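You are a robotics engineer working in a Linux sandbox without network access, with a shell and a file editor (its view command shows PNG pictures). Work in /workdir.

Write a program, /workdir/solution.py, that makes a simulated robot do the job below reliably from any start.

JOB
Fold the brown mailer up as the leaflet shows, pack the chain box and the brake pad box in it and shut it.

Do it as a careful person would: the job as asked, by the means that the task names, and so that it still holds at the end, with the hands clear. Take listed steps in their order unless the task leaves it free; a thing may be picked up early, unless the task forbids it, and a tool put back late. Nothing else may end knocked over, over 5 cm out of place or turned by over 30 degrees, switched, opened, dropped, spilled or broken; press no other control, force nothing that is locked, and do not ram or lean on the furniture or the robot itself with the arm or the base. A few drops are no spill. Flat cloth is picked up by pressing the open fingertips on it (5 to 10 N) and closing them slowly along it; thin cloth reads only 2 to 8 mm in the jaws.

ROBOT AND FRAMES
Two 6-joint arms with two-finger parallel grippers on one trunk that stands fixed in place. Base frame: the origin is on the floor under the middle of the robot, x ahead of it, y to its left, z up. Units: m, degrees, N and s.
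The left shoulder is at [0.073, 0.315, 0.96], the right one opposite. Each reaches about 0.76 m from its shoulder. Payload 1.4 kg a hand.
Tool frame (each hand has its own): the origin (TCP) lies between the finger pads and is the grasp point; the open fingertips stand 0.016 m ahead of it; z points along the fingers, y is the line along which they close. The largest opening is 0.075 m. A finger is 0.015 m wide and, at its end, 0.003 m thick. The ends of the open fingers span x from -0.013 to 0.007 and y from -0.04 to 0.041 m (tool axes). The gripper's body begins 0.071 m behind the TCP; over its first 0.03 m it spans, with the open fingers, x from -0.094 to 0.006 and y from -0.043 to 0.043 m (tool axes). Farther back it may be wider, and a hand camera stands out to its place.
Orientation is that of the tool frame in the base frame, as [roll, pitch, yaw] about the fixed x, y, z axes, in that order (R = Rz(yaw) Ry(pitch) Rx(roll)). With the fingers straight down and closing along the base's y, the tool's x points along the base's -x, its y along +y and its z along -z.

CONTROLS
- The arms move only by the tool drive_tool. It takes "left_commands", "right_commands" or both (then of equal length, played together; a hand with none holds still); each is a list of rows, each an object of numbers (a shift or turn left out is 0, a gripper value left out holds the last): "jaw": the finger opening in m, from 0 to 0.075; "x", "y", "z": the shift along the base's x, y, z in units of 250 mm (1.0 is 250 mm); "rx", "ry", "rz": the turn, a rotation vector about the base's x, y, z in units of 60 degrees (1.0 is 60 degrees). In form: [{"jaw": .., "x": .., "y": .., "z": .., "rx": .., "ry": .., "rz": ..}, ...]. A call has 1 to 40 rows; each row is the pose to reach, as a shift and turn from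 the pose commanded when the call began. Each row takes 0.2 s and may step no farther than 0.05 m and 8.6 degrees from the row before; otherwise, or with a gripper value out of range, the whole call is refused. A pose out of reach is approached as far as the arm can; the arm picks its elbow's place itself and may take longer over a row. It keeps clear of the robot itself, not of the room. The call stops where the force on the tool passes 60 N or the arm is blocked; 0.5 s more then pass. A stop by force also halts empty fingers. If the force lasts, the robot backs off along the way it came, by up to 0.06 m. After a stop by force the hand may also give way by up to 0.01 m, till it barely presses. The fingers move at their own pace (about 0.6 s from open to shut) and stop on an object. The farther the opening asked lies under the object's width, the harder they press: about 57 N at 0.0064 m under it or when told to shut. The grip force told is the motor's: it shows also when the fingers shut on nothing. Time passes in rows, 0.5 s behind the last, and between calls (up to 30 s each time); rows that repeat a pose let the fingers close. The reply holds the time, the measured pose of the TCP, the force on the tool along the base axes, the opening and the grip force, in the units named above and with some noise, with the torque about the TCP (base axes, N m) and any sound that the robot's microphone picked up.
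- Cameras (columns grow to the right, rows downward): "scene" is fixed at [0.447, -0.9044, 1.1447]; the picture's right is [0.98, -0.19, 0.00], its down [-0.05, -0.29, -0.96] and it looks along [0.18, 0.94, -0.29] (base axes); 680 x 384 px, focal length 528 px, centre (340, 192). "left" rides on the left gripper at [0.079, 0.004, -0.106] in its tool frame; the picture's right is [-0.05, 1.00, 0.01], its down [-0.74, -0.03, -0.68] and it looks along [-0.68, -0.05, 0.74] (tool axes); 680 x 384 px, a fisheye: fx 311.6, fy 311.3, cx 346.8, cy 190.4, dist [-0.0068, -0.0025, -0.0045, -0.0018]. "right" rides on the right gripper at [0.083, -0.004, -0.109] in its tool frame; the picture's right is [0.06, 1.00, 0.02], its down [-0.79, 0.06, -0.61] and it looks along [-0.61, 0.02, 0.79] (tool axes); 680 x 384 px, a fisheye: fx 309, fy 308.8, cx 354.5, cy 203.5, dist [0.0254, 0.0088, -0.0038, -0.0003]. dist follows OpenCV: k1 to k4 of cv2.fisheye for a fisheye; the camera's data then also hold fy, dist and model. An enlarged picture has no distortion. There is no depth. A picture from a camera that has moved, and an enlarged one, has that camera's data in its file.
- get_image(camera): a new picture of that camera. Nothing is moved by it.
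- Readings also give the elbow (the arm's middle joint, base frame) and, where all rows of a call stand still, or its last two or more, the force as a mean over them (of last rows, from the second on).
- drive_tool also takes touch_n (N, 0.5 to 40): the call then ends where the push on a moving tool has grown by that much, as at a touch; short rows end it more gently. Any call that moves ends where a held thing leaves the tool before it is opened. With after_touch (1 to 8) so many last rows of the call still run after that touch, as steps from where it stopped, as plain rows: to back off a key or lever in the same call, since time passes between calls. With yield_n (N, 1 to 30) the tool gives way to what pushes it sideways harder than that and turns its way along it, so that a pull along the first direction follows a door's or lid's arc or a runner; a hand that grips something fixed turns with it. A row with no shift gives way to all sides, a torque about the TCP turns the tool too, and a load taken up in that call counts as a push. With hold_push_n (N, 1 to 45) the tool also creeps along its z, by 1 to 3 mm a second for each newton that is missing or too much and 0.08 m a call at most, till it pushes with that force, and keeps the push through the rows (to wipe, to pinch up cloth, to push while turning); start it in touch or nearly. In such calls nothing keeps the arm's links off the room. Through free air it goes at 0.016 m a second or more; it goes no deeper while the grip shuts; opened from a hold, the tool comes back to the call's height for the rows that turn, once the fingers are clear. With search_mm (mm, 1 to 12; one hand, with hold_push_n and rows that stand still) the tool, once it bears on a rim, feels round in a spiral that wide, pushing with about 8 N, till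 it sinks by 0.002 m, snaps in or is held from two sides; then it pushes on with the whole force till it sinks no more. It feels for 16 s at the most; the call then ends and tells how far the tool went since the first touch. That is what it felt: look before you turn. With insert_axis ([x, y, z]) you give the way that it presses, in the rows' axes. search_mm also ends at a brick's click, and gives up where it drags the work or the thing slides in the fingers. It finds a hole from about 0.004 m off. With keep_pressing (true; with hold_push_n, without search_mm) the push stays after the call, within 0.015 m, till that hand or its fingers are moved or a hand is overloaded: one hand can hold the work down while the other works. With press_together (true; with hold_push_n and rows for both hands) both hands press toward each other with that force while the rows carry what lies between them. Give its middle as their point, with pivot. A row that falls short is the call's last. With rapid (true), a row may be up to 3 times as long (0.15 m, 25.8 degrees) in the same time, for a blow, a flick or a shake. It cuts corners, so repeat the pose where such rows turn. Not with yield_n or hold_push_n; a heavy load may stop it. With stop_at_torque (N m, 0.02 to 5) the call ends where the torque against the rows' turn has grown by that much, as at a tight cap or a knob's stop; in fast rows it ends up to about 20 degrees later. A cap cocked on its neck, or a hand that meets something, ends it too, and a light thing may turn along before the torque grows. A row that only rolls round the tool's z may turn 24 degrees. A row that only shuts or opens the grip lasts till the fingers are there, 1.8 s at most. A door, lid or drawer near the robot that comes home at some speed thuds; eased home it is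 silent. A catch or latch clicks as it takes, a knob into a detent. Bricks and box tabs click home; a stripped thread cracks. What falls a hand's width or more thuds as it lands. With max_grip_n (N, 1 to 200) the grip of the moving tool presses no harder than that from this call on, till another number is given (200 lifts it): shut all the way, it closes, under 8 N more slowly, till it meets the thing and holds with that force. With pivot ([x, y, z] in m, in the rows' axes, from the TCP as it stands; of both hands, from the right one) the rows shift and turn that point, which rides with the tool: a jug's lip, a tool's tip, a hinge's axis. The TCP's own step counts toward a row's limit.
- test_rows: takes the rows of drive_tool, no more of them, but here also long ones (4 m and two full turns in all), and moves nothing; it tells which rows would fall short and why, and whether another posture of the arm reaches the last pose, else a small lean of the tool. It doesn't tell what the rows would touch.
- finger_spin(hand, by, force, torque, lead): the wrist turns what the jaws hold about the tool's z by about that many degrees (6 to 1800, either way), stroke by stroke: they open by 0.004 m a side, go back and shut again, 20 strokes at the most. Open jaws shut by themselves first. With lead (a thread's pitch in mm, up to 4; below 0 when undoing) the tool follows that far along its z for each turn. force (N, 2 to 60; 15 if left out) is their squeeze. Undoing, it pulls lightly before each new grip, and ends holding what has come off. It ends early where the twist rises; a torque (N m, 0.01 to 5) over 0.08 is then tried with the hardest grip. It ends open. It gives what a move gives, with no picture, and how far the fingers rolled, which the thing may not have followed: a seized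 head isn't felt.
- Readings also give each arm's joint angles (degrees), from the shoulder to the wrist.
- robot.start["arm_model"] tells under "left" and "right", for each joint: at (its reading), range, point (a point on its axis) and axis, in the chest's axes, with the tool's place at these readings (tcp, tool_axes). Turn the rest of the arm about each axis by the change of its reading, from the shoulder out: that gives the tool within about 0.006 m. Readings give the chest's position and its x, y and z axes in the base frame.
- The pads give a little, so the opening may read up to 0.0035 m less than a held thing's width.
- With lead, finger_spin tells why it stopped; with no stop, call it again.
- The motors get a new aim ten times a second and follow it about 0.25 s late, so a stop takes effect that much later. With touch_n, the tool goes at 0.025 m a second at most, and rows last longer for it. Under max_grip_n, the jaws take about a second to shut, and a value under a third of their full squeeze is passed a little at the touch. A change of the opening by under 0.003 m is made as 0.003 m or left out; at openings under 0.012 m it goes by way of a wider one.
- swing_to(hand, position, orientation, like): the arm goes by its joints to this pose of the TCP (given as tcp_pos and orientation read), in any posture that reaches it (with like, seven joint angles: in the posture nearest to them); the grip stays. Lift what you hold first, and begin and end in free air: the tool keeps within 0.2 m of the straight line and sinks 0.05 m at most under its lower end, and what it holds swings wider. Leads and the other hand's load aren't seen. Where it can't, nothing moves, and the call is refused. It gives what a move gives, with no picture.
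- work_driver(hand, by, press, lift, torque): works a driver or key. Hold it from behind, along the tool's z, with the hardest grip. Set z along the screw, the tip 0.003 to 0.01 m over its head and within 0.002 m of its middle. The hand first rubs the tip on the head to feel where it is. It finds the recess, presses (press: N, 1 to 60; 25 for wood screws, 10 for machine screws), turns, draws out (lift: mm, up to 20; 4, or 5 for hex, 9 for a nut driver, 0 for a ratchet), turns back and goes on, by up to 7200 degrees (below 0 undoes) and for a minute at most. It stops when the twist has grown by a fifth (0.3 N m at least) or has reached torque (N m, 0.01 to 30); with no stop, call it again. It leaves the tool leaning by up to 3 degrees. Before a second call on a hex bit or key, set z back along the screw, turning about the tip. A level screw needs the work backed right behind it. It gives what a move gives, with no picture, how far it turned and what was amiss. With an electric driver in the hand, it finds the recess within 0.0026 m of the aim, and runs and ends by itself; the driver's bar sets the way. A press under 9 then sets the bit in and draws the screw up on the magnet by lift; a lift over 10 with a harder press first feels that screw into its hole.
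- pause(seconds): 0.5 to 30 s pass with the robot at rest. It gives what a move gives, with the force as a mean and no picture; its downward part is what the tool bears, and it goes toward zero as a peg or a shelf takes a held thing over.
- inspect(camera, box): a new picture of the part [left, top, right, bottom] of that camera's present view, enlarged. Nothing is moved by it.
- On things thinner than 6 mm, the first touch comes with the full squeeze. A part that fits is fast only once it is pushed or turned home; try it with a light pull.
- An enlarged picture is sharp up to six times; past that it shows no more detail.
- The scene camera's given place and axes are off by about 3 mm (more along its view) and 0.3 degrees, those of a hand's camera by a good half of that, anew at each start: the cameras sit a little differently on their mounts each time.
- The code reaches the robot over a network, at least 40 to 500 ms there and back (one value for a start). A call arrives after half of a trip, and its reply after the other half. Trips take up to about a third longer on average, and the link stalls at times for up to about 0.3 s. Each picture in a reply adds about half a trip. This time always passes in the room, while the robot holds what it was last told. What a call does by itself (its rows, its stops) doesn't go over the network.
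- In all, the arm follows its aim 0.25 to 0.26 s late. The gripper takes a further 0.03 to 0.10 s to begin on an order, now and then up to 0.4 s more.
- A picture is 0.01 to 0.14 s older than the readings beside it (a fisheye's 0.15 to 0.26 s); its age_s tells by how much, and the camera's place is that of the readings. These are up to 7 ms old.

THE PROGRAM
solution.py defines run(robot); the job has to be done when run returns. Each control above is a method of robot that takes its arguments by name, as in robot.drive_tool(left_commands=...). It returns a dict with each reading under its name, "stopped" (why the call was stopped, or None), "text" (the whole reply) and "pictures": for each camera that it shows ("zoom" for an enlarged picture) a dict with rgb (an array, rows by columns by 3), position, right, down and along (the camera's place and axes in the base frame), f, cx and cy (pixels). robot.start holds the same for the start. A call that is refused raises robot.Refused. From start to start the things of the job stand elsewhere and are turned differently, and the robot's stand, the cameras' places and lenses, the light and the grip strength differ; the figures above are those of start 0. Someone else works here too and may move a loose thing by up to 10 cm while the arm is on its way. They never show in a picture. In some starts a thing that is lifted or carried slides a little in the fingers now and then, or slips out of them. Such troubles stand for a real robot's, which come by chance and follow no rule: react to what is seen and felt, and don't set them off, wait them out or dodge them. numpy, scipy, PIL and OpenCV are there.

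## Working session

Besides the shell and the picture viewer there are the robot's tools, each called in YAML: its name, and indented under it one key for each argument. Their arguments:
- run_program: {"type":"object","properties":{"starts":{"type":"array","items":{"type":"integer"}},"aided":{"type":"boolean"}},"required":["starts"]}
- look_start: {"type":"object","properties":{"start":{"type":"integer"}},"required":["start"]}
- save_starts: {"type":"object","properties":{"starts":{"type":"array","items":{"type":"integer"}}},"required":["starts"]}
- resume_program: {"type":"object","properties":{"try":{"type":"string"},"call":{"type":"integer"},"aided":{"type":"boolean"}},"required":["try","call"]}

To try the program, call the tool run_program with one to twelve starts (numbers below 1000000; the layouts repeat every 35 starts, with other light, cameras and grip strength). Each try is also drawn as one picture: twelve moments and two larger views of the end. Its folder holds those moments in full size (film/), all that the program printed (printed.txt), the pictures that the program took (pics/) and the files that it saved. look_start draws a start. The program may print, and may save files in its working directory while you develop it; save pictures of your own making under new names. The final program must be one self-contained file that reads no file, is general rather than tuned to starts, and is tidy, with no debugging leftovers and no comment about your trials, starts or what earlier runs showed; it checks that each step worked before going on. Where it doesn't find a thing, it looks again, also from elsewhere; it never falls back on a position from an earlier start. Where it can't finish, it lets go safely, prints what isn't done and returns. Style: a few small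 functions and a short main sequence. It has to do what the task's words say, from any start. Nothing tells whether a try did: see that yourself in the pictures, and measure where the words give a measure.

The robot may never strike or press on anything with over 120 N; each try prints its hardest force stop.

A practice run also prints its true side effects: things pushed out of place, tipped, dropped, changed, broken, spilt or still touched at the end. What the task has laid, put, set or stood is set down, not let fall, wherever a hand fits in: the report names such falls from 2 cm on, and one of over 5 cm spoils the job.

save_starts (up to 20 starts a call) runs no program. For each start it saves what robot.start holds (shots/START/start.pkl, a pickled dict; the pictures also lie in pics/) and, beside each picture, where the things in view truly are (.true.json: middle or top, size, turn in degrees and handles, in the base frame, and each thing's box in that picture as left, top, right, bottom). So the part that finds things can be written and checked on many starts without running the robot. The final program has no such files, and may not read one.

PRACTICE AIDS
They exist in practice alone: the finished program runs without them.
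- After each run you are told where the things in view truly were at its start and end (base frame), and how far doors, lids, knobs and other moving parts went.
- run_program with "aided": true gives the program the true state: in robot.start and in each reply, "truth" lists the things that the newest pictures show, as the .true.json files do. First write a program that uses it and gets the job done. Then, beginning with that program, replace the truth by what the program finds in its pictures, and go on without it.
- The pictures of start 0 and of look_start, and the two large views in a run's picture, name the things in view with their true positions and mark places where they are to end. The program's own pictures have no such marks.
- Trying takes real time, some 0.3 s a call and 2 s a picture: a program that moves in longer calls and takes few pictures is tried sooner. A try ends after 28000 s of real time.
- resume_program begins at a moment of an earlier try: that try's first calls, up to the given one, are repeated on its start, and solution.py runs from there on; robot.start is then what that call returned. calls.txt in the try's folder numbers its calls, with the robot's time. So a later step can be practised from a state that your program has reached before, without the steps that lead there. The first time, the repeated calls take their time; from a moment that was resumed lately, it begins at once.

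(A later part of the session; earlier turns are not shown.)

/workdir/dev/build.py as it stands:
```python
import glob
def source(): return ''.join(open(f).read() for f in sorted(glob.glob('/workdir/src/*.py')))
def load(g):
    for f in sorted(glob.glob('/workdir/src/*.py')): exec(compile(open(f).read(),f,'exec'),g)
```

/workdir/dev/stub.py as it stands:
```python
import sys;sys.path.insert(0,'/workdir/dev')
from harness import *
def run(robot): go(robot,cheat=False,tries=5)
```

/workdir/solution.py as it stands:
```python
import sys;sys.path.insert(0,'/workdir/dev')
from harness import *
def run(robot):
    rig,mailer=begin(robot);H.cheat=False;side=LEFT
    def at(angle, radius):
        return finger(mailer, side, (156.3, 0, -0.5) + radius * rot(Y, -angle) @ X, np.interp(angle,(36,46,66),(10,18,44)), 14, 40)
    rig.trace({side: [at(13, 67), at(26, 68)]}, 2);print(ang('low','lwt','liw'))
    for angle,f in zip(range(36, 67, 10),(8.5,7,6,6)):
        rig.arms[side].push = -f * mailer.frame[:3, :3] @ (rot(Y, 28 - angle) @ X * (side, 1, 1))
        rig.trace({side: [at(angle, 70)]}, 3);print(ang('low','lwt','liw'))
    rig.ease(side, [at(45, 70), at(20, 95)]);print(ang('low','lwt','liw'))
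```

```bash
cd /workdir; cat src/e_vision.py src/f_survey.py src/g_around.py
```

```text
# ---------------------------------------------------------------- pictures

def sample(image, pixels):
    flat = pixels.reshape(-1, pixels.shape[-2], 2).astype(np.float32)
    return cv2.remap(image, flat, None, cv2.INTER_LINEAR).reshape(pixels.shape[:-1] + image.shape[2:])


def blurred(image, sigma):
    return cv2.GaussianBlur(image.astype(np.float32), (0, 0), sigma)


FINGER = np.array([(8, 34, 3), (8, 44, 3), (-8, 34, 3), (-50, 34, -50), (12, 50, -28), (14, 62, -55)])


class View:
    """A picture of a hand's camera, with the places that show the mat and that may show card."""

    def __init__(self, picture, arm):
        self.picture, self.arm, self.joints, self.reading = picture, arm, arm.joints, arm.reading
        self.camera = self.placed(arm.errors)
        self.rgb = blurred(picture['rgb'], 0.6)
        red, green, blue = cv2.split(blurred(picture['rgb'], 1.5) + 10)
        self.blueness = np.log(blue / green)
        plain = (green > 60) & (self.blueness < 0.05)
        self.mat_tint = arm.mat_tint or np.percentile(np.log(red / green)[plain], 4)
        self.redness = np.log(red / green) - self.mat_tint
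        self.mat = blurred(plain & (self.redness < 0.16), 1)
        self.card = blurred((red > 80) & (self.redness > 0.23), 1)

    def placed(self, errors):
        return self.arm.correction(self.joints, errors) @ self.reading @ pose(rot(errors[10:13])) @ self.arm.mount

    def pixels(self, points, camera=None):
        camera, picture = self.camera if camera is None else camera, self.picture
        rays = (points - camera[:3, 3]) @ camera[:3, :3]
        across = np.hypot(rays[..., 0], rays[..., 1]) + 1e-9
        angle = np.arctan2(across, rays[..., 2])
        radius = np.where(angle < 1.15, angle * np.polyval([*picture['dist'][::-1], 1], angle ** 2), 9)
        focal, centre = (picture['f'], picture['fy']), (picture['cx'] - 0.5, picture['cy'] - 0.5)
        return rays[..., :2] * (radius / across)[..., None] * focal + centre

    @cached_property
    def edges(self):
        """For three blurs, the strength and the doubled direction of the edges, those of the own fingers left out."""
        shades = np.log(blurred(self.picture['rgb'], 1) + 15)
        down, right = np.gradient(shades, axis=(0, 1))
        edges = np.dstack([(down ** 2 - right ** 2).sum(2), -2 * (down * right).sum(2)])
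        edges /= blurred((down ** 2 + right ** 2).sum(2), 3)[..., None] + 0.002
        for side in (LEFT, RIGHT):
            cv2.fillConvexPoly(edges, cv2.convexHull(np.int32(self.pixels(FINGER * (1, side, 1), self.arm.mount))), 0)
        return {blur: blurred(edges, blur) for blur in (1, 2, 4)}

    def across(self, points, normals, camera=None):
        """The pixels of points on level edges and the edges' outward normals in the picture."""
        pixels = self.pixels(points, camera)
        along = self.pixels(points + np.cross(Z, normals), camera) - pixels
        return pixels, along[:, ::-1] * (-1, 1) / (norm(along, axis=1)[:, None] + 1e-9)


def level_grid(cell, height):
    return np.stack(np.meshgrid(np.arange(0, 1000, cell), np.arange(-700, 700, cell), height, indexing='ij'), -1)[:, :, 0]


def patches(mask, grid):
    """The outlines of a mask's patches, as places on the grid."""
    contours = cv2.findContours(np.uint8(mask), cv2.RETR_EXTERNAL, cv2.CHAIN_APPROX_NONE)[0]
    return [np.float32(grid[contour[:, 0, 1], contour[:, 0, 0], :2]) for contour in contours if len(contour) > 50]


CELL = 4
GRID = level_grid(CELL, 0)
BLANK_EDGE, BLANK_NORMALS = (np.vstack(part) for part in zip(*EDGES.values()))


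def search_blank(view):
    """Roughly where the flat blank lies, by its outline against the mat."""
    pixels = view.pixels(GRID)
    mat, card = sample(view.mat, pixels), sample(view.card, pixels)
    best = (-np.inf, None)
    for yaw in range(0, 360, 5):
        shape = np.zeros((161, 161), np.float32)
        for *_, outline in PANELS.values():
            cv2.fillConvexPoly(shape, np.int32(80.5 + (outline @ rot(Z, yaw)[:2, :2].T)[:, ::-1] / CELL), 1)
        ring = cv2.dilate(shape, np.ones((17, 17))) - shape
        score = cv2.matchTemplate(card - 2 * mat, shape, cv2.TM_CCORR) + 3 * cv2.matchTemplate(mat, ring, cv2.TM_CCORR)
        _, top, _, (column, row) = cv2.minMaxLoc(score)
        best = max(best, (top, (*GRID[row + 80, column + 80, :2], wrap(yaw))))
    return np.array(best[1], float)


def peak(profiles):
    """The height and the fractional index of each row's highest value."""
    index = np.clip(profiles.argmax(1), 1, profiles.shape[1] - 2)
    before, top, after = (profiles[np.arange(len(index)), index + k] for k in (-1, 0, 1))
    return top, index + np.clip((before - after) / (2 * (before - 2 * top + after) - 1e-6), -1, 1)


def sight_blank(view, camera, doubt):
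    """The camera's pose in the flat blank's frame and its weight, from a guess off by up to doubt degrees."""
    edge, normals = BLANK_EDGE + CARD * Z, BLANK_NORMALS

    def contrast(trial):
        inner, outer = (view.pixels(edge[::3] + gap * normals[::3], trial) for gap in (-7, 7))
        return sample(view.card, inner) @ sample(view.mat, outer)

    turns = np.arange(-doubt, doubt + 0.1)
    camera = max((camera @ pose(rot((a, b, c))) for a in turns for b in turns for c in turns[::2]), key=contrast)
    near_mat, red = cv2.dilate(view.mat, np.ones((5, 5))), view.rgb[..., 0].copy()
    for reach in (16, 12, 8, 5, 3, 2, 2):
        pixels, out = view.across(edge, normals, camera)
        line = pixels[:, None] + np.arange(-reach - 1, reach + 1.1, 0.5)[:, None] * out[:, None]
        likely = sample(view.card, line - 3 * out[:, None]) * sample(near_mat, line + 3 * out[:, None]) > 0.3
        shades = sample(red, line)
        drop, index = peak((shades[:, :-2] - shades[:, 2:]) * likely[:, 1:-1])
        seen = (drop > 10) & (pixels > 3).all(1) & (pixels < np.subtract(red.shape[::-1], 4)).all(1)
        found = pixels + (index / 2 - reach - 0.4)[:, None] * out
        for _ in range(3):
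            miss, slope = jacobian(lambda move: ((view.pixels(edge[seen], camera @ twist(move)) - found[seen])
                                                 * out[seen]).sum(1), np.zeros(6))
            weighted = slope.T / (1 + (5 * miss / reach) ** 2)
            weight = weighted @ slope + 0.02 * np.eye(6)
            camera = camera @ twist(-np.linalg.solve(weight, weighted @ miss))
    if (abs(miss) < 1).sum() < max(100, 0.8 * seen.sum()):
        return None
    return camera, np.linalg.cholesky(inv(0.5 * inv(weight) + np.diag([0.1] * 3 + [0.004] * 3))).T


def align_camera(arm, views):
    """Correct the camera's place on the hand by where it shows the open fingertips."""
    tips, found = np.array([(4.2, -39.2, -1), (4.2, 39.2, -1)]), []
    mean, steps = np.mean([view.rgb[..., 1] for view in views], 0), np.arange(-10, 10, 0.125)
    for guess in views[0].pixels(tips, arm.mount):
        patch = guess + np.stack(np.meshgrid(steps, steps + 3), -1)
        shades = sample(mean, patch)
        found.append(patch[2 * shades < np.median(shades[:40]) + np.percentile(shades, 2)][:400].mean(0))
    miss, slope = jacobian(lambda move: (views[0].pixels(tips, arm.mount @ shift(*move)) - found).ravel(), np.zeros(3))
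    move = -np.linalg.lstsq(slope, miss, rcond=None)[0]
    if norm(move) < 9:
        arm.mount = arm.mount @ shift(*move)


def calibrate(arms, place, sights):
    """Fit both arms' errors and the blank's place to the cameras' poses as seen against the blank."""
    size = len(USUAL_ERRORS)
    usual, spread = np.r_[place, USUAL_ERRORS, USUAL_ERRORS], np.r_[[100] * 3, ERROR_SPREAD, ERROR_SPREAD]
    values = np.r_[place, arms[LEFT].errors, arms[RIGHT].errors]
    for _ in range(2):
        normal, pull = np.diag(spread ** -2.0), (usual - values) / spread ** 2
        for view, camera, weight in sights:
            own = np.r_[:3, 3 + size * (view.arm.side == RIGHT) + np.arange(size)]
            miss, slope = jacobian(lambda v: weight @ untwist(inv(lying(*v[:3]) @ camera) @ view.placed(v[3:])),
                                   values[own])
            normal[np.ix_(own, own)] += slope.T @ slope
            pull[own] -= slope.T @ miss
        values = values + np.linalg.solve(normal, pull)
    place, arms[LEFT].errors, arms[RIGHT].errors = np.split(values, [3, 3 + size])
    return place


def find_mat(views, place):
    """The corners of the mat, from the parts of it that show around the blank."""
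    votes = sum(sample(view.mat - 0.7 * (view.rgb.max(2) > 60), view.pixels(GRID)) for view in views)
    edge = carry(lying(*place), BLANK_EDGE)[:, None, :2]
    parts = [part for part in patches(blurred(votes > 0.1, 3) > 0.5, GRID) if norm(part - edge, axis=2).min() < 25]
    return cv2.boxPoints(cv2.minAreaRect(np.vstack(parts))).astype(float)


CHAIN, PADS = 'chain box', 'brake pad box'
BOX_SIZE = {CHAIN: (125, 52, 19), PADS: (73, 48, 17)}


def spot_box(view, name, floor=0):
    """Where a box lies (x, y, yaw): a patch of its size, with or without its sides, over a range of tints."""
    *size, height = BOX_SIZE[name]
    grid, eye = level_grid(2, floor + height), view.camera[:3, 3]
    tint = view.blueness + 0.4 if name == CHAIN else view.redness - 0.4
    tint = sample(tint * (view.rgb.max(2) > 30), view.pixels(grid))
    tint = cv2.morphologyEx(tint, cv2.MORPH_CLOSE, cv2.getStructuringElement(cv2.MORPH_ELLIPSE, (9, 9)))
    tint[(norm((grid - eye)[..., :2], axis=-1) > 420) | (grid[..., 0] < 180)] = 0
    found = []
    for level in np.arange(0.05, tint.max(), 0.02):
        for outline in patches(tint > level, grid):
            centre, span, yaw = cv2.minAreaRect(outline)
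            fits = []
            for sides in (np.zeros(2), (eye[:2] - centre) * height / (eye[2] - floor)):
                top = span - abs(sides @ rot(Z, yaw)[:2, :2])
                fits.append((abs(np.sort(top)[::-1] - size).max(), *centre - sides / 2, yaw + 90 * (top[1] > top[0])))
            if min(fits)[0] < 12 and cv2.contourArea(outline) > 0.78 * np.prod(span):
                found.append(min(fits))
    alike = max(([other for other in found if norm(np.subtract(other, one)[1:3]) < 15] for one in found),
                key=len, default=[])
    return np.array(min(alike)[1:]) if len(alike) >= (3 if floor else 5) else None


def seam(outline):
    """Pairs of points along an outline, in the middle of the card, and a third one inside it."""
    return np.array([[(*(start + part * run + step), CARD / 2) for step in (0, run / norm(run), -3 * normal)]
                     for start, run, normal in zip(*sides_of(outline)) for part in np.arange(2, norm(run), 5) / norm(run)])


SEAMS = {name: seam(outline) for name, (*_, outline) in PANELS.items()}


def in_sight(mailer, eye, points):
    """Which points, in the mailer's frame, are not hidden by any of its panels."""
    clear = np.ones(len(points), bool)
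    for name, fold in list(mailer.folds().items())[1:]:
        near, far = carry(inv(mailer.frame @ fold), eye), carry(inv(fold), points)
        crossing = far + (near - far) * (far[:, 2] / (far[:, 2] - near[2]))[:, None]
        clear &= (far[:, 2] * np.sign(near[2]) > -CARD) | (outside(PANELS[name][3], crossing) > 0)
    return clear


def agreement(view, guess, points, blur):
    """For trial sets of seam points near those of a guess: the length that edges bear out, and the length in view."""
    seams = guess.seams()
    here, ahead, inside = view.pixels(carry(guess.frame, seams)).transpose(1, 0, 2)
    turn = 2 * np.arctan2(*(ahead - here).T[::-1])
    seen = in_sight(guess, view.camera[:3, 3], seams[:, 0])
    pixels = view.pixels(points[:, seen])
    along = (sample(view.edges[blur], pixels) * np.c_[np.cos(turn), np.sin(turn)][seen]).sum(-1)
    cells = np.zeros((len(points), 120 * 70), np.float32)  # so that no edge counts twice
    np.put_along_axis(cells, np.int32(pixels / 6).clip(0, (119, 69)) @ (1, 120), along, 1)
    return np.array([cells.sum(1) - sample(view.mat, pixels + (inside - here)[seen]).sum(1) / 2, (cells != 0).sum(1)])


def fit_mailer(mailer, views, doubts, astray=(8, 8, 4)):
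    """Fit the place and the doubtful creases to the pictures, by ever narrower random trials.

    Returns the share of the seams in view that the pictures bear out, their length and the fitted mailer.
    """
    def trial(values):
        return Mailer(values[:3], mailer.mat, {**mailer.angles, **dict(zip(doubts, values[3:]))})

    random = np.random.default_rng(0)
    values = usual = np.r_[mailer.place, [mailer.angles[name] for name in doubts]]
    spread = np.r_[astray, list(doubts.values())]
    scatter = np.diag(spread ** 2.0)
    for blur in (4, 4, 4, 4, 2, 2, 2, 2, 1, 1, 1, 1):
        points, slope = jacobian(lambda v: carry(lying(*v[:3]), trial(v).seams()[:, 0]).ravel(), values)
        moves = random.multivariate_normal(0 * values, scatter, 300)
        points = np.float32(points + moves @ slope.T).reshape(len(moves), -1, 3)
        scores, lengths = sum(agreement(view, trial(values), points, blur) for view in views)
        scores = scores - (((values + moves - usual) / spread) ** 2).sum(1)
        best = moves[np.argsort(scores)[-30:]]
        values, scatter = values + best.mean(0), 0.15 * scatter + 0.85 * best.T @ best / len(best)
    return scores.mean() / (1 + lengths.mean()), lengths.mean(), trial(values)


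def scan_crease(mailer, views, name):
    """A crease's angle, tried over its whole range: it stays as it is unless the pictures clearly show another."""
    def merit(angle):
        guess = Mailer(mailer.place, mailer.mat, {**mailer.angles, name: angle})
        points = carry(guess.frame, guess.seams()[None, :, 0])
        return sum(agreement(view, guess, points, 2)[:, 0] @ (1, -0.1) for view in views)

    best = max(range(-11, 110, 4), key=merit)
    return best if merit(best) > merit(mailer.angles[name]) + 7 else mailer.angles[name]


def viewpoint(arm, attitude, target, distance):
    """The hand's pose, turned as given, from which its camera sees the target beyond the fingertips."""
    return shift(*(target - carry(attitude @ arm.mount, (0, -min(0.22 * distance, 0.55 * (distance - 150)), distance)))) @ attitude


def look_at(rig, side, target, distance, lean, camera=None):
    """A view of a point from the given bearing or else from the shoulder's, with at least so much lean."""
    arm = rig.arms[side]
    camera = bearing(arm.points[0] - target) if camera is None else camera
    arm.jaw = 75
    rig.glide({side: arm.handiest(viewpoint(arm, hand_at(target, camera, lean + more, camera), target, distance)
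                                  for more in range(0, 40, 3))})
    return rig.look(side)


def survey_poses(arm, mailer, count=9):
    """Poses from which the blank is in view, as different from each other as the arm allows."""
    random, found = np.random.default_rng(0), []
    middle = carry(mailer.frame, (0, 50, 0))
    home = bearing(arm.points[0] - middle)
    for _ in range(400):
        roll, lean, tilt, distance = random.uniform((-100, -10, -45, 260), (100, 55, 45, 400))
        attitude = pose(rot(heading(home), tilt)) @ hand_at((0, 0, 0), home + roll, lean, home)
        target = viewpoint(arm, attitude, middle, distance)
        parts = carry(target, [(0, 0, 0), (100, 0, -130), (-45, 0, -190)])
        if parts[:, 2].min() > 110 and parts[:, 0].min() > 230 and parts[:, 0].max() < mailer.place[0] + 180:
            joints, margin = arm.solve(target)
            if margin > 6 and joints[2] > 75 and (arm.side * parts[:, 1]).max() < 190:
                found.append((joints * (3, 2, 1, 1.5, 1.5, 0.7), target))
    chosen = found[:1]
    while 0 < len(chosen) < count:
        chosen.append(max(found, key=lambda new: min(norm(new[0] - old[0]) for old in chosen)))
    return [target for joints, target in sorted(chosen, key=lambda entry: entry[0][5])]


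def spot_blank(rig, side, y):
    """Look for the flat blank near a given y, from one place after another."""
    for aside, turn in ((50, -10), (130, 20), (-30, -10), (50, 45)):
        target = np.array([440, y - side * aside, 0])
        view = look_at(rig, side, target, 400, 0, bearing(rig.arms[side].points[0] - target) + turn * side)
        place = search_blank(view)
        sight = sight_blank(view, inv(lying(*place)) @ view.camera, 4)
        if sight:
            view.arm.mat_tint = view.mat_tint
            return place, (view, *sight)
    raise Trouble('the flat mailer is not to be seen')


def survey(rig):
    """Find the flat blank and, with it as the pattern, each arm's errors."""
    sights, place = [], np.zeros(3)
    for side, arm in rig.arms.items():
        rig.park(-side)
        guess, sight = spot_blank(rig, side, place[1])
        place = calibrate(rig.arms, place if sights else guess, sights + [sight])
        sights.append(sight)
        for number, target in enumerate(survey_poses(arm, Mailer(place))):
            rig.glide({side: target})
            view = rig.look(side)
            sight = sight_blank(view, inv(lying(*place)) @ view.camera, 6 if number < 3 else 2)
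            if sight:
                sights.append((view, *sight))
                place = calibrate(rig.arms, place, sights)
        align_camera(arm, [view for view, *_ in sights if view.arm is arm])
    place = calibrate(rig.arms, place, sights)
    return Mailer(place, find_mat([view for view, *_ in sights], place)), sights


# ---------------------------------------------------------------- moving about the mailer

def finger(mailer, side, point, out, toward_robot, jaw=0):
    """A hand that closes along the mailer's x and leans outward, with its outer fingertip at the point."""
    return mailer.hand(side, point, -90, out) @ pose(rot(Y, -toward_robot), (0, side * jaw / 2, 0))


def tongs(mailer, side, point, out, toward_robot=0):
    """A hand that leans outward and closes across the mailer's x, turned about that toward the robot."""
    turn = about(np.multiply(point, (side, 1, 1)), X, toward_robot)
    return mailer.frame @ turn @ inv(mailer.frame) @ mailer.hand(side, point, 0, out)


def way_out(mailer, side, hand, height):
    """From a pose up, outward and to a place beside the mailer where a hand can turn freely."""
    x, y, z = carry(inv(mailer.frame), hand[:3, 3])
    z = max(z, height)
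    stops = *[(x, y, z)] * 3, (side * max(side * x, 160), y, z), (185 * side, -15, 130)
    return [pose(hand[:3, :3], point) for point in carry(mailer.frame, stops)]


def withdraw(rig, mailer, side):
    if rig.arms[side].load.any():
        rig.press({side: 0 * Z})
    if side in rig.came_in:
        if rig.arms[side].jaw + 1.5 < rig.arms[side].opening < 30:
            rig.grip(side, 30)
        rig.trace({side: way_out(mailer, side, rig.arms[side].goal, rig.came_in.pop(side))}, 25)


def approach(rig, mailer, side, target, jaw, height=90):
    withdraw(rig, mailer, side)
    *way, beside = way_out(mailer, side, target, height)
    rig.arms[side].jaw = jaw
    rig.glide({side: beside})
    rig.came_in[side] = height
    rig.trace({side: way[::-1] + [shift(z=up) @ target for up in (6, 3, 0)]}, 20)


def observe(rig, mailer, side, middle=(65, 25, 30)):
    """See where the mailer lies and how its creases stand: as they were, or as hoped for after working them."""
    views, states = [], [mailer.hoped, {}] if mailer.hoped else [{}]
    if LID in mailer.hoped:
        states += [{LID: 30}, {LID: 55}]
    doubts = {**{name: 3 for name, angle in mailer.angles.items() if angle % 90}, **dict.fromkeys(mailer.hoped, 10)}
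    near = [0], (8, 8, 4)
    far = [25 * Z, -25 * Z, *(60 * heading(angle) for angle in range(0, 360, 60))], (30, 30, 12)
    withdraw(rig, mailer, side)
    for camera, enough in ((100, 0.42), (135, 0.38), (170, 0.3)):
        views.append(look_at(rig, side, mailer.hand(side, middle, 0)[:3, 3], 330, 10, -camera * side))
        for moves, astray in (near, far):
            guesses = [Mailer(mailer.place + move, mailer.mat, {**mailer.angles, **state}) for move in moves for state in states]
            fits = [fit_mailer(guess, views, doubts, astray) for guess in guesses]
            fits = [fit for fit in fits if fit[0] > enough + 0.25 * (FLAP in mailer.hoped)]
            if fits:
                fitted = max(fits, key=lambda fit: (fit[0] - 0.3) * fit[1])[2]
                mailer.angles.update({name: fitted.angles[name] for name in mailer.hoped})
                for name in (FRONT_EAR[side], BACK_EAR[side], WING[side]):
                    if mailer.angles[BACK] > 70 and not mailer.locked(name):
                        mailer.angles[name] += scan_crease(fitted, views, name) - fitted.angles[name]
                mailer.place, mailer.hoped = fitted.place, {}
                return
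    raise Trouble('the mailer does not look as it should')


def on_wall_top(mailer, side):
    """The pose and the opening of a hand that presses on a side wall's top."""
    return finger(mailer, side, (93, 0, 63), 35, 15, 5), 5


def press_on(rig, mailer, side, spot, jaw):
    """Press down; on a wall's top also inward, or the leaning fingers would slide off it."""
    approach(rig, mailer, side, spot, jaw)
    rig.press({side: -28 * Z - 7 * side * mailer.frame[:3, 0] * (spot[2, 3] > 50)})
    if norm((rig.arms[side].hand - spot)[:3, 3]) > 45:
        raise Trouble('the holding hand slipped off')


def hold_down(rig, mailer, side, where=None):
    """Press the mailer on the mat, and see with the other hand that it is still where it was.

    Open fingers press at a given place. Else the hand presses the floor, pinches its side wall once that stands,
    or presses on that wall's top once the lid is ready to come down.
    """
    for _ in range(4):
        if where:
            spot, jaw = mailer.hand(side, (*where, CARD), -where[1] / 3, 34 + where[0] / 25, -where[1] / 3), 70
        elif mailer.angles[FLAP] > 35:
            spot, jaw = on_wall_top(mailer, side)
        elif mailer.locked(INNER[side]):
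            spot, jaw = finger(mailer, side, (89.5, -22, 48), 0, 38), None
        else:
            spot, jaw = mailer.hand(side, (44, 28, CARD), 0, 33, -46), 0
        if rig.arms[side].push.any() and norm(rig.arms[side].goal - spot) < 10:
            return
        if not where:
            withdraw(rig, mailer, -side)
        pinch_wall(rig, mailer, side, spot) if jaw is None else press_on(rig, mailer, side, spot, jaw)
        observe(rig, mailer, -side)
    raise Trouble('the mailer does not stay under the hand')


def pinch_wall(rig, mailer, side, spot):
    approach(rig, mailer, side, spot, 40)
    rig.grip(side, 0, 25)
    if not 5 < rig.arms[side].opening < 16:
        raise Trouble('a side wall was missed')
    rig.press({side: -15 * Z})


def push_against(rig, mailer, side, outward, down=0):
    """Push along the mailer's x with one hand, while the holding hand pushes back."""
    push = outward * side * mailer.frame[:3, 0]
    rig.press({side: push - down * Z, -side: rig.arms[-side].push * Z - push / 2})
```

```bash
cd /workdir; cat src/h_boxes.py src/i_walls.py
```

```text
# ---------------------------------------------------------------- making room, packing

def mat_front(mailer, y):
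    corners = mailer.mat[np.argsort(mailer.mat[:, 0])[:2]]
    return np.polyval(np.polyfit(corners[:, 1], corners[:, 0], 1), y)


def way_home(mailer):
    """The shift and turn that bring the mailer toward the place where both hands can work on it."""
    x, y, yaw = mailer.place
    return np.r_[412 - x, -y, np.clip(wrap(-90 - yaw), -55, 55)]


def find_box(rig, mailer, name):
    """Look for a box on one side of the mailer, then on the other."""
    for side in rig.arms:
        withdraw(rig, mailer, side)
    for side in (LEFT, RIGHT) if name == CHAIN else (RIGHT, LEFT):
        for x, y in ((410, 310), (410, 430), (360, 210), (470, 210)):
            place = spot_box(look_at(rig, side, np.array([x, -side * y, 0]), 380, -5, -100 * side), name)
            if place is not None:
                return place
        rig.park(side)
    raise Trouble('the %s is not to be seen' % name)


def box_grasp(arm, place):
    """The camera's bearing and the lean of a hand that takes a box; near the robot there is no room to lean."""
    home = bearing(arm.points[0][:2] - place[:2]) + 15 * arm.side
    camera = home + wrap(place[2] - home, 180)
    return camera, np.interp(place[0] + 135 * heading(camera)[0], (150, 200), (3, 25))


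def holds_box(arm, name):
    if abs(arm.opening - BOX_SIZE[name][1]) > 12:
        raise Trouble('the %s is not in the hand' % name)


def take_box(rig, name, place):
    """Close in on a box, looking again on the way, and pick it up; returns the hand's side and lean."""
    side = LEFT if place[1] > 0 else RIGHT
    arm = rig.arms[side]
    rig.park(-side)
    for distance in (260, 185):
        place = spot_box(look_at(rig, side, np.r_[place[:2], 18], distance, 6, box_grasp(arm, place)[0]), name)
        if place is None:
            raise Trouble('the %s is no longer there' % name)
    camera, lean = box_grasp(arm, place)
    arm.pickup = hand_at((*place[:2], 4), camera, lean, camera)
    rig.trace({side: [shift(z=up) @ arm.pickup for up in (26, 4, 0)]}, 20)
    if arm.lag[2] < -6:
        raise Trouble('a finger came down on the %s' % name)
    rig.grip(side, 0, 7)
    rig.wait(1)
    rig.rise(side, height=22)
    holds_box(arm, name)
    return side, lean


def clear_box(rig, mailer, name):
    """Stand a box well to the side, unless it lies there."""
    place = find_box(rig, mailer, name)
    if abs(place[1]) < 275 + BOX_SIZE[name][0] / 2:
        side, lean = take_box(rig, name, place)
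        y = -side * (300 + BOX_SIZE[name][0] / 2)
        spot = hand_at((np.clip(mat_front(mailer, y) + 80, 340, 480), y, 4), -90 * side, lean, -90 * side)
        rig.reach({side: spot}, 0, 35)
        rig.grip(side, 75)
        rig.rise(side, height=120)
        place = find_box(rig, mailer, name)
    return abs(place[1]) >= 275 + BOX_SIZE[name][0] / 2


def slide_blank(rig, mailer, move):
    """Slide the flat blank with a fingertip in each of two opposite nooks of its outline.

    A half-leaning finger digs itself into the mat, so a hand stands either upright or very flat.
    """
    def nook(side, part, gap=4):
        return carry(lying(*mailer.place + part * move), side * np.r_[139.4 + gap, np.copysign(55.3 + gap, move[2]), 0])

    def at(side, part, gap=4):
        point, shoulder = nook(side, part, gap), rig.arms[side].points[0]
        toward, distance = bearing(shoulder - point), norm((shoulder - point)[:2])
        first, last = (norm((shoulder - nook(side, end))[:2]) for end in (0, 1))
        if first < 400 or first < last < 445:
            return hand_at(point, -105 * side, np.interp(distance, (425, 540), (-3, 25)), toward)
        return hand_at(point, toward + 80 * side, np.interp(distance, (320, 420), (5, 54)), toward)

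    rig.reach({side: at(side, 0, 10) for side in rig.arms}, 0, 60)
    rig.press(dict.fromkeys(rig.arms, -2 * Z))
    for part in np.linspace(0, 1, 3 + int(norm(move * (1, 1, 3)) / 10)):
        rig.trace({side: [at(side, part)] for side in rig.arms}, 6)
        if any(norm(arm.lag) > 22 or norm(arm.force) > 33 for arm in rig.arms.values()):
            break
    else:
        for _ in range(2):
            rig.press({side: arm.push + (0.3, 0.3, 0) * arm.lag for side, arm in rig.arms.items()})
    rig.rise(LEFT, RIGHT, height=120)
    mailer.place = mailer.place + part * move


def square_blank(rig, mailer):
    """Lay the blank square before the robot."""
    for slack in (1, 1, 1.2, 1.5, 2, 2):
        rig.park(LEFT)
        view = look_at(rig, RIGHT, carry(mailer.frame, (0, 50, 0)), 350, 5)
        fits = [fit_mailer(Mailer(place, mailer.mat), [view], {}) for place in (mailer.place, search_blank(view))]
        mailer.place = max(fits, key=lambda fit: fit[0])[2].place
        rig.park(RIGHT)
        if (abs(way_home(mailer)) / slack < (10, 15, 4)).all():
            return True
        slide_blank(rig, mailer, way_home(mailer))
    return False


def square_tray(rig, mailer, aside=0):
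    """Slide the tray by its front wall back to its place, or so far to the left of that."""
    side = LEFT if mailer.place[1] > 0 else RIGHT
    point = behind_wall(mailer, FRONT, mailer.angles[FRONT], 35, 45, -CARD / 2)
    withdraw(rig, mailer, -side)
    rig.park(-side)
    approach(rig, mailer, side, tongs(mailer, side, point, 25), 40)
    rig.grip(side, 0, 30)
    mailer.place = mailer.place + way_home(mailer) + aside * Y
    rig.trace({side: [tongs(mailer, side, point, 25)]}, 5)
    rig.grip(side, 40)
    observe(rig, mailer, side)


def is_packed(rig, mailer, side, name, floor):
    """Look whether a box lies flat in the tray, at the given height."""
    rig.park(-side)
    places = (spot_box(look_at(rig, side, carry(mailer.frame, (0, 0, floor)), 380, -6, -camera * side), name, floor)
              for camera in (135, 110, 160))
    packed = any(place is not None and norm((place - mailer.place)[:2]) < 50 for place in places)
    rig.park(side)
    return packed


def pack_box(rig, mailer, name, floor):
    """Set a box down in the tray and see that it lies there."""
    if name in mailer.taken and is_packed(rig, mailer, RIGHT, name, floor):
        return True
    place = find_box(rig, mailer, name)
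    if abs(place[1]) < 230:
        square_tray(rig, mailer, -np.copysign(60, place[1]))
    side, lean = take_box(rig, name, place)
    arm = rig.arms[side]
    mailer.taken.add(name)
    observe(rig, mailer, -side)
    rig.park(-side)
    rig.rise(side, height=110)
    holds_box(arm, name)
    approach(rig, mailer, side, tongs(mailer, side, (0, 10, floor + 12), lean - 3, 16), 0, 100)
    holds_box(arm, name)
    rig.grip(side, max(arm.opening, 50) + 12)
    rig.trace({side: [arm.goal @ shift(z=-50)]})
    observe(rig, mailer, side)
    return is_packed(rig, mailer, side, name, floor)


# ---------------------------------------------------------------- the front and back walls

def behind_wall(mailer, wall, angle, x, radius, under):
    return mailer.spot(wall, (x, (54 + radius) * PANELS[wall][2][1], -under), {FLOOR: 0, wall: angle})


def lift_wing(rig, mailer, side):
    """Push a finger's pad against a wing's edge and bend it up, so that a finger fits under it."""
    def edge(angle, gap=0):
        return finger(mailer, side, mailer.spot(WING[RIGHT], (135.4 + gap, 175, -0.5), {WING[RIGHT]: angle}), 8, 30, 40)

    inward = -side * mailer.frame[:3, 0]
    hold_down(rig, mailer, -side, (45, 170))
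    approach(rig, mailer, side, edge(0, 5), 40)
    mailer.hoped = {WING[side]: 22}
    rig.press({side: -4 * Z})
    rig.arms[side].push = 11 * inward - 3 * Z
    rig.trace({side: [edge(0)]}, 1)
    rig.arms[side].push = 11 * inward
    rig.trace({side: [edge(15), edge(28)]}, 4)
    rig.arms[side].push = 7 * inward
    rig.trace({side: [edge(42)]}, 4)
    rig.ease(side, [edge(30), edge(25, 15)], 4)
    observe(rig, mailer, side, (70, 80, 0))
    return mailer.angles[WING[side]] > 10


def bend_back(rig, mailer, side):
    """Slide one finger in under a wing and bend the back wall part way up by the lid."""
    hold_down(rig, mailer, -side, (10, -5))
    approach(rig, mailer, side, finger(mailer, side, (146, 172, 4), 64, 25, 72), 72, 40)
    rig.trace({side: [finger(mailer, side, (92, 166, 5), 64, 25, 72)]})
    arc = [finger(mailer, side, behind_wall(mailer, BACK, angle, x, 108, under), lean, slant, 72)
           for angle, x, under, lean, slant in ((4, 80, 0, 66, 25), (8, 66, 5, 68, 25), (16, 60, 7, 72, 20),
                                                (30, 60, 9, 76, 15), (48, 60, 10, 76, 15), (66, 60, 10, 76, 15),
                                                (84, 60, 10, 76, 15), (30, 175, 9, 76, 15))]
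    mailer.hoped = {BACK: 34, WING[side]: 15}
    rig.labour(side, arc[:7], 8)
    rig.ease(side, arc[5:2:-1] + arc[7:])
    observe(rig, mailer, side, (50, 60, 30))
    return mailer.angles[BACK] > 26


def tip_up(rig, mailer, side):
    """Press the bent-up lid down on the mat: the blank rocks over, and the front wall stands clear of the mat."""
    arc = [finger(mailer, side, behind_wall(mailer, BACK, part * mailer.angles[BACK], 122, 112, -3), 0, 34, 72)
           for part in (1.5, 1, 0.6, 0.3)]
    withdraw(rig, mailer, -side)
    approach(rig, mailer, side, arc[0], 72, 130)
    mailer.hoped = {FLOOR: mailer.angles[BACK]}
    rig.trace({side: arc}, 6)
    rig.wait(2)
    rig.trace({side: arc[::-1]})
    observe(rig, mailer, side)
    if mailer.angles[FLOOR] < 10:
        raise Trouble('the blank did not rock over')


def raise_front(rig, mailer, side):
    """Crease the front wall far past upright and hold it there, as the card springs back."""
    enough = 80 if mailer.angles[FRONT] < 65 else 70
    if mailer.angles[FRONT] < 20:
        tip_up(rig, mailer, side)
    arc = [mailer.hand(side, behind_wall(mailer, FRONT, angle, 45, np.interp(angle, (10, 70), (42, 47)), np.interp(angle, (10, 30, 90), (5, 12, 3))),
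                       0, 42, np.interp(angle, (50, 130), (-65, -25)))
           for angle in (10, 25, 40, 55, 70, 85, 100, 115, 130, 143, 148, 148)]
    approach(rig, mailer, side, shift(*20 * Z - 18 * mailer.frame[:3, 1]) @ arc[0], 0, 130)
    rig.trace({side: arc[:1]})
    press_on(rig, mailer, -side, tongs(mailer, -side, (-10, 33, CARD + 0.5), 35), 22)
    mailer.angles[FLOOR], mailer.hoped = 0, {FRONT: 85, FRONT_EAR[LEFT]: -7, FRONT_EAR[RIGHT]: -7}
    rig.labour(side, arc, 10)
    rig.wait(20)
    rig.ease(side, arc[:3:-1])
    hold_down(rig, mailer, side, (204, 0))
    return mailer.angles[FRONT] > enough


def raise_back(rig, mailer, side):
    """Crease the back wall likewise, by the lid, holding the blank by a side strip."""
    def at(angle, x=None):
        radius, under = np.interp(angle, (115, 143), (105, 70)), np.interp(angle, (45, 90, 140), (14, 10, 5))
        point = behind_wall(mailer, BACK, angle, x or np.interp(angle, (85, 130), (60, 30)), radius, under)
        lean, slant = np.interp(angle, (18, 40, 85, 130), (66, 72, 72, 55)), np.interp(angle, (20, 70), (25, 12))
        return finger(mailer, side, point, lean, slant)

    hold_down(rig, mailer, -side, (204, 0))
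    start = min(mailer.angles[BACK] - 5, 70)
    approach(rig, mailer, side, at(start, 175), 0)
    mailer.hoped = {BACK: 85, WING[-side]: 10}
    rig.labour(side, map(at, (*np.linspace(start, 130, 8), 143, 148, 148)), 10)
    rig.wait(20)
    rig.ease(side, [*map(at, range(145, 54, -15)), at(55, 175)])
    observe(rig, mailer, side)
    return mailer.angles[BACK] > (82.5 if start < 70 else 77)
```

```bash
cd /workdir; cat src/j_sides.py src/k_lid.py; cat dev/ov
```

```text
# ---------------------------------------------------------------- the ears and the side walls

def fold_ear(rig, mailer, side, ear):
    def at(angle, out=0):
        flat_point = 129, way * np.interp(angle, (10, 60, 145), (66, 73, 64)), np.interp(angle, (0, 70), (-6, -4))
        point = mailer.spot(ear[RIGHT], flat_point, {ear[RIGHT]: angle, wall: np.interp(angle, (0, 30), (84, 88))})
        if wall == BACK:
            return mailer.hand(side, point + out * X, -90, 53, np.interp(angle, (-15, 35, 145), (-10, -45, -60)))
        return mailer.hand(side, point + out * X, 0, 44, np.interp(angle, (0, 100), (-45, 0)))

    wall, way = (BACK, 1) if ear is BACK_EAR else (FRONT, -1)
    hold_down(rig, mailer, -side)
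    approach(rig, mailer, side, at(-28, 35), 0)
    mailer.hoped = {ear[side]: 82}
    if not mailer.locked(wall):
        mailer.angles[wall] = 78  # it gives way a little
    rig.labour(side, [at(angle) for angle in (-28, -10, 10, 35, 60, 85, 110, 130, 146)], 5)
    rig.wait(12)
    rig.ease(side, [at(125), at(105), at(85), at(50), at(35, 45)])
    observe(rig, mailer, side, (50, 30 - 40 * way, 30))
    return mailer.angles[ear[side]] > 68


def square_walls(rig, mailer, side):
    """Push the front wall upright again, and the back wall by the bent wing, turning that back out of the way."""
    def wing(x, wall, angle):
        point = mailer.spot(WING[RIGHT], (x, 160, CARD / 2), {BACK: wall, LID: 0, WING[RIGHT]: angle})
        return mailer.hand(side, point, -angle, 35, -angle)

    hold_down(rig, mailer, -side)
    push = [mailer.hand(side, (75, y, 45), 0, 44, -45) for y in (-85, -57, -85)]
    approach(rig, mailer, side, push[0], 0)
    rig.trace({side: push[1:2]}, 4)
    rig.trace({side: push[2:]}, 4)
    bent = np.clip(mailer.angles[WING[side]], 0, 18)
    approach(rig, mailer, side, wing(160, 80, bent), 60)
    rig.trace({side: [wing(106, 80, bent)]})
    mailer.hoped = {FRONT: 85, BACK: 84, WING[side]: 3}
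    rig.grip(side, 0)
    rig.trace({side: [wing(106, 89, -1.2 * bent)]}, 2)
    rig.wait(5)
    rig.trace({side: [wing(106, 90, 0)]}, 2)
    rig.grip(side, 50)
    rig.trace({side: [wing(165, 86, 0)]}, 20)


def strip_slope(mailer, side):
    return sum(mailer.angles[part[side]] for part in (OUTER, RIM, INNER))


def lift_strip(rig, mailer, side):
    """Push a finger's pad against a side strip's end and bend the strip up, so that a finger fits under it."""
    def at(angle, radius):
        return finger(mailer, side, (156.3, 0, -0.5) + radius * rot(Y, -angle) @ X, np.clip(angle - 14, 10, 44), 14, 40)

    hold_down(rig, mailer, -side)
    approach(rig, mailer, side, at(0, 72), 40)
    mailer.hoped.update({OUTER[side]: 1, RIM[side]: 18, INNER[side]: 4})
    rig.trace({side: [at(0, 67)]}, 1.5)
    push_against(rig, mailer, side, -9, 3)
    rig.trace({side: [at(13, 67), at(26, 68)]}, 2)
    for angle in range(36, 67 if strip_slope(mailer, side) < 3 else 87, 10):
        rig.arms[side].push = -6 * mailer.frame[:3, :3] @ (rot(Y, 28 - angle) @ X * (side, 1, 1))
        rig.trace({side: [at(angle, 70)]}, 3)
    rig.ease(side, [at(45, 70), at(20, 95)])
    push_against(rig, mailer, side, 0)


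def roll_in(rig, mailer, side):
    """Raise the outer wall from under the strip's end; one finger then holds it while the other rolls the rest in."""
    def under(angle):
        point = (93.3, -10, 0) + (77 + angle / 15) * rot(Y, -angle) @ X
        jaw = np.interp(angle, (35, 80), (0, 43))
        return jaw, finger(mailer, side, point, np.interp(angle, (4, 70), (53, 60)), 25, -jaw)

    def astride(z, lean, jaw=26):
        return jaw, finger(mailer, side, (96.5, -10, z), lean, 25, jaw)

    arm = rig.arms[side]
    roll = [*map(astride, (58, 57, 56, 54, 50, 41, 32, 22), (60, 45, 30, 15, 0, 0, 0, 0))]
    approach(rig, mailer, side, finger(mailer, side, (240, -10, 6), 53, 25), 0)
    for x in (218, 204, 190, 170):
        rig.trace({side: [finger(mailer, side, (x, -10, 6), 53, 25)]})
        if norm(arm.lag) > 10:
            raise Trouble('the finger does not slide under the %s' % INNER[side])
    # Creasing the wall's top swings the ears in under the inner wall: back off for them to spring out again.
    for stroke in ([*map(under, range(8, 93, 12)), astride(54, 60, 32), *roll[:5]], roll[1:]):
        arm.push = 0 * Z
        for arm.jaw, target in stroke:
            rig.labour(side, [target], 8)
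            if arm.lag[2] < -16:
                raise Trouble('the %s is caught on an ear' % INNER[side])
    rig.ease(side, [finger(mailer, side, (85, -10, 22), 13, 25)])
    withdraw(rig, mailer, -side)
    rig.trace({side: [finger(mailer, side, (89, -10, 22), 0, 25)]})


def seat_tabs(rig, side):
    """Squeeze the rolled wall until its tabs have crept over the floor to their slots, then pull it down into them."""
    arm, rig.clicks = rig.arms[side], 0
    for _ in range(6):
        rig.grip(side, 0)
        rig.wait(6)
        if arm.opening < 11:
            break
        rig.grip(side, 34)
    for jaws in ((), (12.5, 7.5), (0,), (12.5, 8.3)):  # a lighter grip lets the outer finger slip
        if 6 < arm.opening < 11 and rig.clicks < 2:
            for jaw in jaws:
                rig.grip(side, jaw)
            rig.press({side: -35 * Z})
            rig.wait(12)
            rig.press({side: 0 * Z})
    rig.grip(side, 30 if rig.clicks >= 2 else 75)
    return rig.clicks >= 2


def lock_side(rig, mailer, side):
    """Roll a side strip in over the ears and see that it stays."""
    if not all(mailer.angles[ear[side]] > 68 or fold_ear(rig, mailer, side, ear) for ear in (BACK_EAR, FRONT_EAR)):
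        return False
    if not mailer.locked(FRONT):
        square_walls(rig, mailer, side)
    for _ in range(3):
        if strip_slope(mailer, side) < 10:
            lift_strip(rig, mailer, side)
        observe(rig, mailer, side, (130, 0, 0))
        if strip_slope(mailer, side) >= 10:
            break
    else:
        return False
    hold_down(rig, mailer, -side)
    mailer.hoped = {OUTER[side]: 52, RIM[side]: 46, INNER[side]: 35}  # where it springs to unless it locks
    roll_in(rig, mailer, side)
    if seat_tabs(rig, side):
        locked = FRONT, BACK, *(part[side] for part in (FRONT_EAR, BACK_EAR, OUTER, RIM, INNER))
        mailer.angles, mailer.hoped = {**mailer.angles, **dict.fromkeys(locked, 90)}, {}
    else:
        mailer.angles, mailer.hoped = {**mailer.angles, **mailer.hoped}, dict.fromkeys(mailer.hoped, 89)
    observe(rig, mailer, side)
    return mailer.locked(INNER[side])


def press_home(rig, mailer):
    """Press on both side walls' tops, so that their tabs go right down in the slots."""
    for side in rig.arms:
        press_on(rig, mailer, side, *on_wall_top(mailer, side))
    rig.wait(10)
    borne = all(arm.force[2] > 10 for arm in rig.arms.values())
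    withdraw(rig, mailer, LEFT)
    observe(rig, mailer, RIGHT)
    return borne


# ---------------------------------------------------------------- shutting the lid

def fold_wing(rig, mailer, side):
    """Swing a wing round with one fingertip; the other finger comes to back the lid."""
    def at(angle):
        tip = mailer.spot(WING[RIGHT], (122, 162, -2), {LID: np.interp(angle, (0, 20, 90), (0, 9, 0)), WING[RIGHT]: angle})
        rig.arms[side].jaw = jaw = 57 - tip[1] if angle > 90 else 43
        return tongs(mailer, side, tip + jaw / 2 * Y, 62)

    hold_down(rig, mailer, -side)
    approach(rig, mailer, side, at(-15), 43)
    mailer.hoped = {WING[side]: 93, LID: 0}
    for angle in (15, 40, 65, 90, 110, 125, 140, 152, 162):
        rig.labour(side, [at(angle)], 6)
    rig.wait(12)
    for jaw in (35, 55, 75):
        rig.arms[side].jaw = jaw
        rig.ease(side, [tongs(mailer, side, (50, 59 - jaw / 2, 109), 62)], 4)
    withdraw(rig, mailer, side)
    withdraw(rig, mailer, -side)
    observe(rig, mailer, side, (60, 30, 110))
    return mailer.angles[WING[side]] > 80


def fold_flap(rig, mailer, side):
    """Pinch the tuck flap and turn it about its crease."""
    def at(lid, flap, y=231):
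        return tongs(mailer, side, mailer.spot(FLAP, (20, y, 1.5), {BACK: 89, LID: lid, FLAP: flap}), 45, lid + flap)

    hold_down(rig, mailer, -side)
    approach(rig, mailer, side, at(mailer.angles[LID], mailer.angles[FLAP]), 50)
    mailer.hoped = {LID: -3, FLAP: 51}
    rig.grip(side, 0, 25)
    rig.arms[side].push = 3 * mailer.frame[:3, 1] - 8 * Z
    rig.trace({side: [at(-4, 10), at(-6, 30), at(-10, 60), at(-15, 91)]}, 3)
    rig.wait(20)
    rig.ease(side, [at(-8, 75), at(0, 52)], 3)
    rig.grip(side, 20)
    rig.trace({side: [at(0, 50, 295)]})
    withdraw(rig, mailer, side)
    withdraw(rig, mailer, -side)
    observe(rig, mailer, side, (60, 30, 130))
    return mailer.angles[FLAP] > 42


def tuck_flap(rig, mailer, side):
    """With one finger on the flap and one on the lid, bend the flap on and bring it in behind the front wall.

    It is the flap's spring that keeps the lid shut, so the flap is bent no farther than it has to be.
    """
    arc = [tongs(mailer, side, mailer.spot(FLAP, (15, 264, -3), {LID: lid, FLAP: flap}) + 25 * Y, 45)
           for lid, flap in ((0, 30), (0, 48), (6, 55), (8, 65), (8, 77), (8, 90), (8, 102))]
    approach(rig, mailer, side, arc[0], 50, 130)
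    rig.labour(side, arc[1:], 6)
    for lid in (18, 28, 36, 42, 45, 45, 46, 46, 48, 51, 54, 57, 61, 66):
        angles = {LID: lid, FLAP: np.interp(lid, (18, 45), (106, 112))}
        front, back = mailer.spot(FLAP, (15, 261, -1), angles), mailer.spot(LID, (15, 183, -1), angles)
        rig.arms[side].jaw = norm(back - front)
        rig.labour(side, [tongs(mailer, side, (front + back) / 2, 45, bearing((back - front)[1:]))], 7)


def guide_flap(rig, mailer, side):
    """With the lid half shut, push the flap's edge back over the front wall and go in there like a shoehorn."""
    def at(flap, gap=0):
        lean = np.interp(flap, (85, 112), (0, 10))
        edge = mailer.spot(FLAP, (-25, 277, 0), {LID: 53, FLAP: flap})
        return tongs(mailer, side, edge - rot(X, lean) @ (0, 39 + gap, min(14, edge[2] - 72)), 38, lean)

    approach(rig, mailer, side, at(52, 15), 70)
    rig.labour(side, [*map(at, (52, 70, 85, 97, 105, 112)), *(shift(z=-down) @ at(118) for down in (2, 9, 17))], 7)


def shut_lid(rig, mailer, side):
    """One hand tucks the flap in; the other takes the lid over and presses it home."""
    lead_in = tuck_flap if mailer.angles[LID] < 15 else 45 < mailer.angles[LID] < 62 and guide_flap
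    if lead_in:
        hold_down(rig, mailer, -side)
        mailer.hoped = {LID: 91, FLAP: 88}
        lead_in(rig, mailer, side)
    arc = [tongs(mailer, -side, mailer.spot(LID, (62, 192, -3), {LID: angle}), 52) for angle in (45, 60, 68, 75, 82, 90)]
    approach(rig, mailer, -side, arc[0], 0, 110 if lead_in else 175)
    mailer.hoped = {LID: 91, FLAP: 88}
    rig.labour(-side, arc[1:4], 6)
    if lead_in:
        rig.ease(side, [rig.arms[side].goal @ shift(z=-45)], 4)
        withdraw(rig, mailer, side)
    rig.labour(-side, arc[4:])
    rig.press({-side: -8 * Z})
    rig.wait(20)
    withdraw(rig, mailer, -side)
    rig.wait(5)
    observe(rig, mailer, side)
    return mailer.angles[LID] > 87


#!/bin/bash
for r in /workdir/runs/$1*; do echo "== ${r##*/}"; awk '/^S[0-9]/{s=$1} /trouble|not done|failed|>>/{if($0!~/click/)print s,$0}' $r/log.txt | cut -c1-${2:-150}; done
```

```bash
cd /workdir; cp -r src old/src_102; cp dev/stub.py solution.py; cd dev; python -c "
import build
compile(build.source(),'s','exec');print(len(build.source().splitlines()), max(map(len,build.source().splitlines())))"
```

```text
1474 149
```

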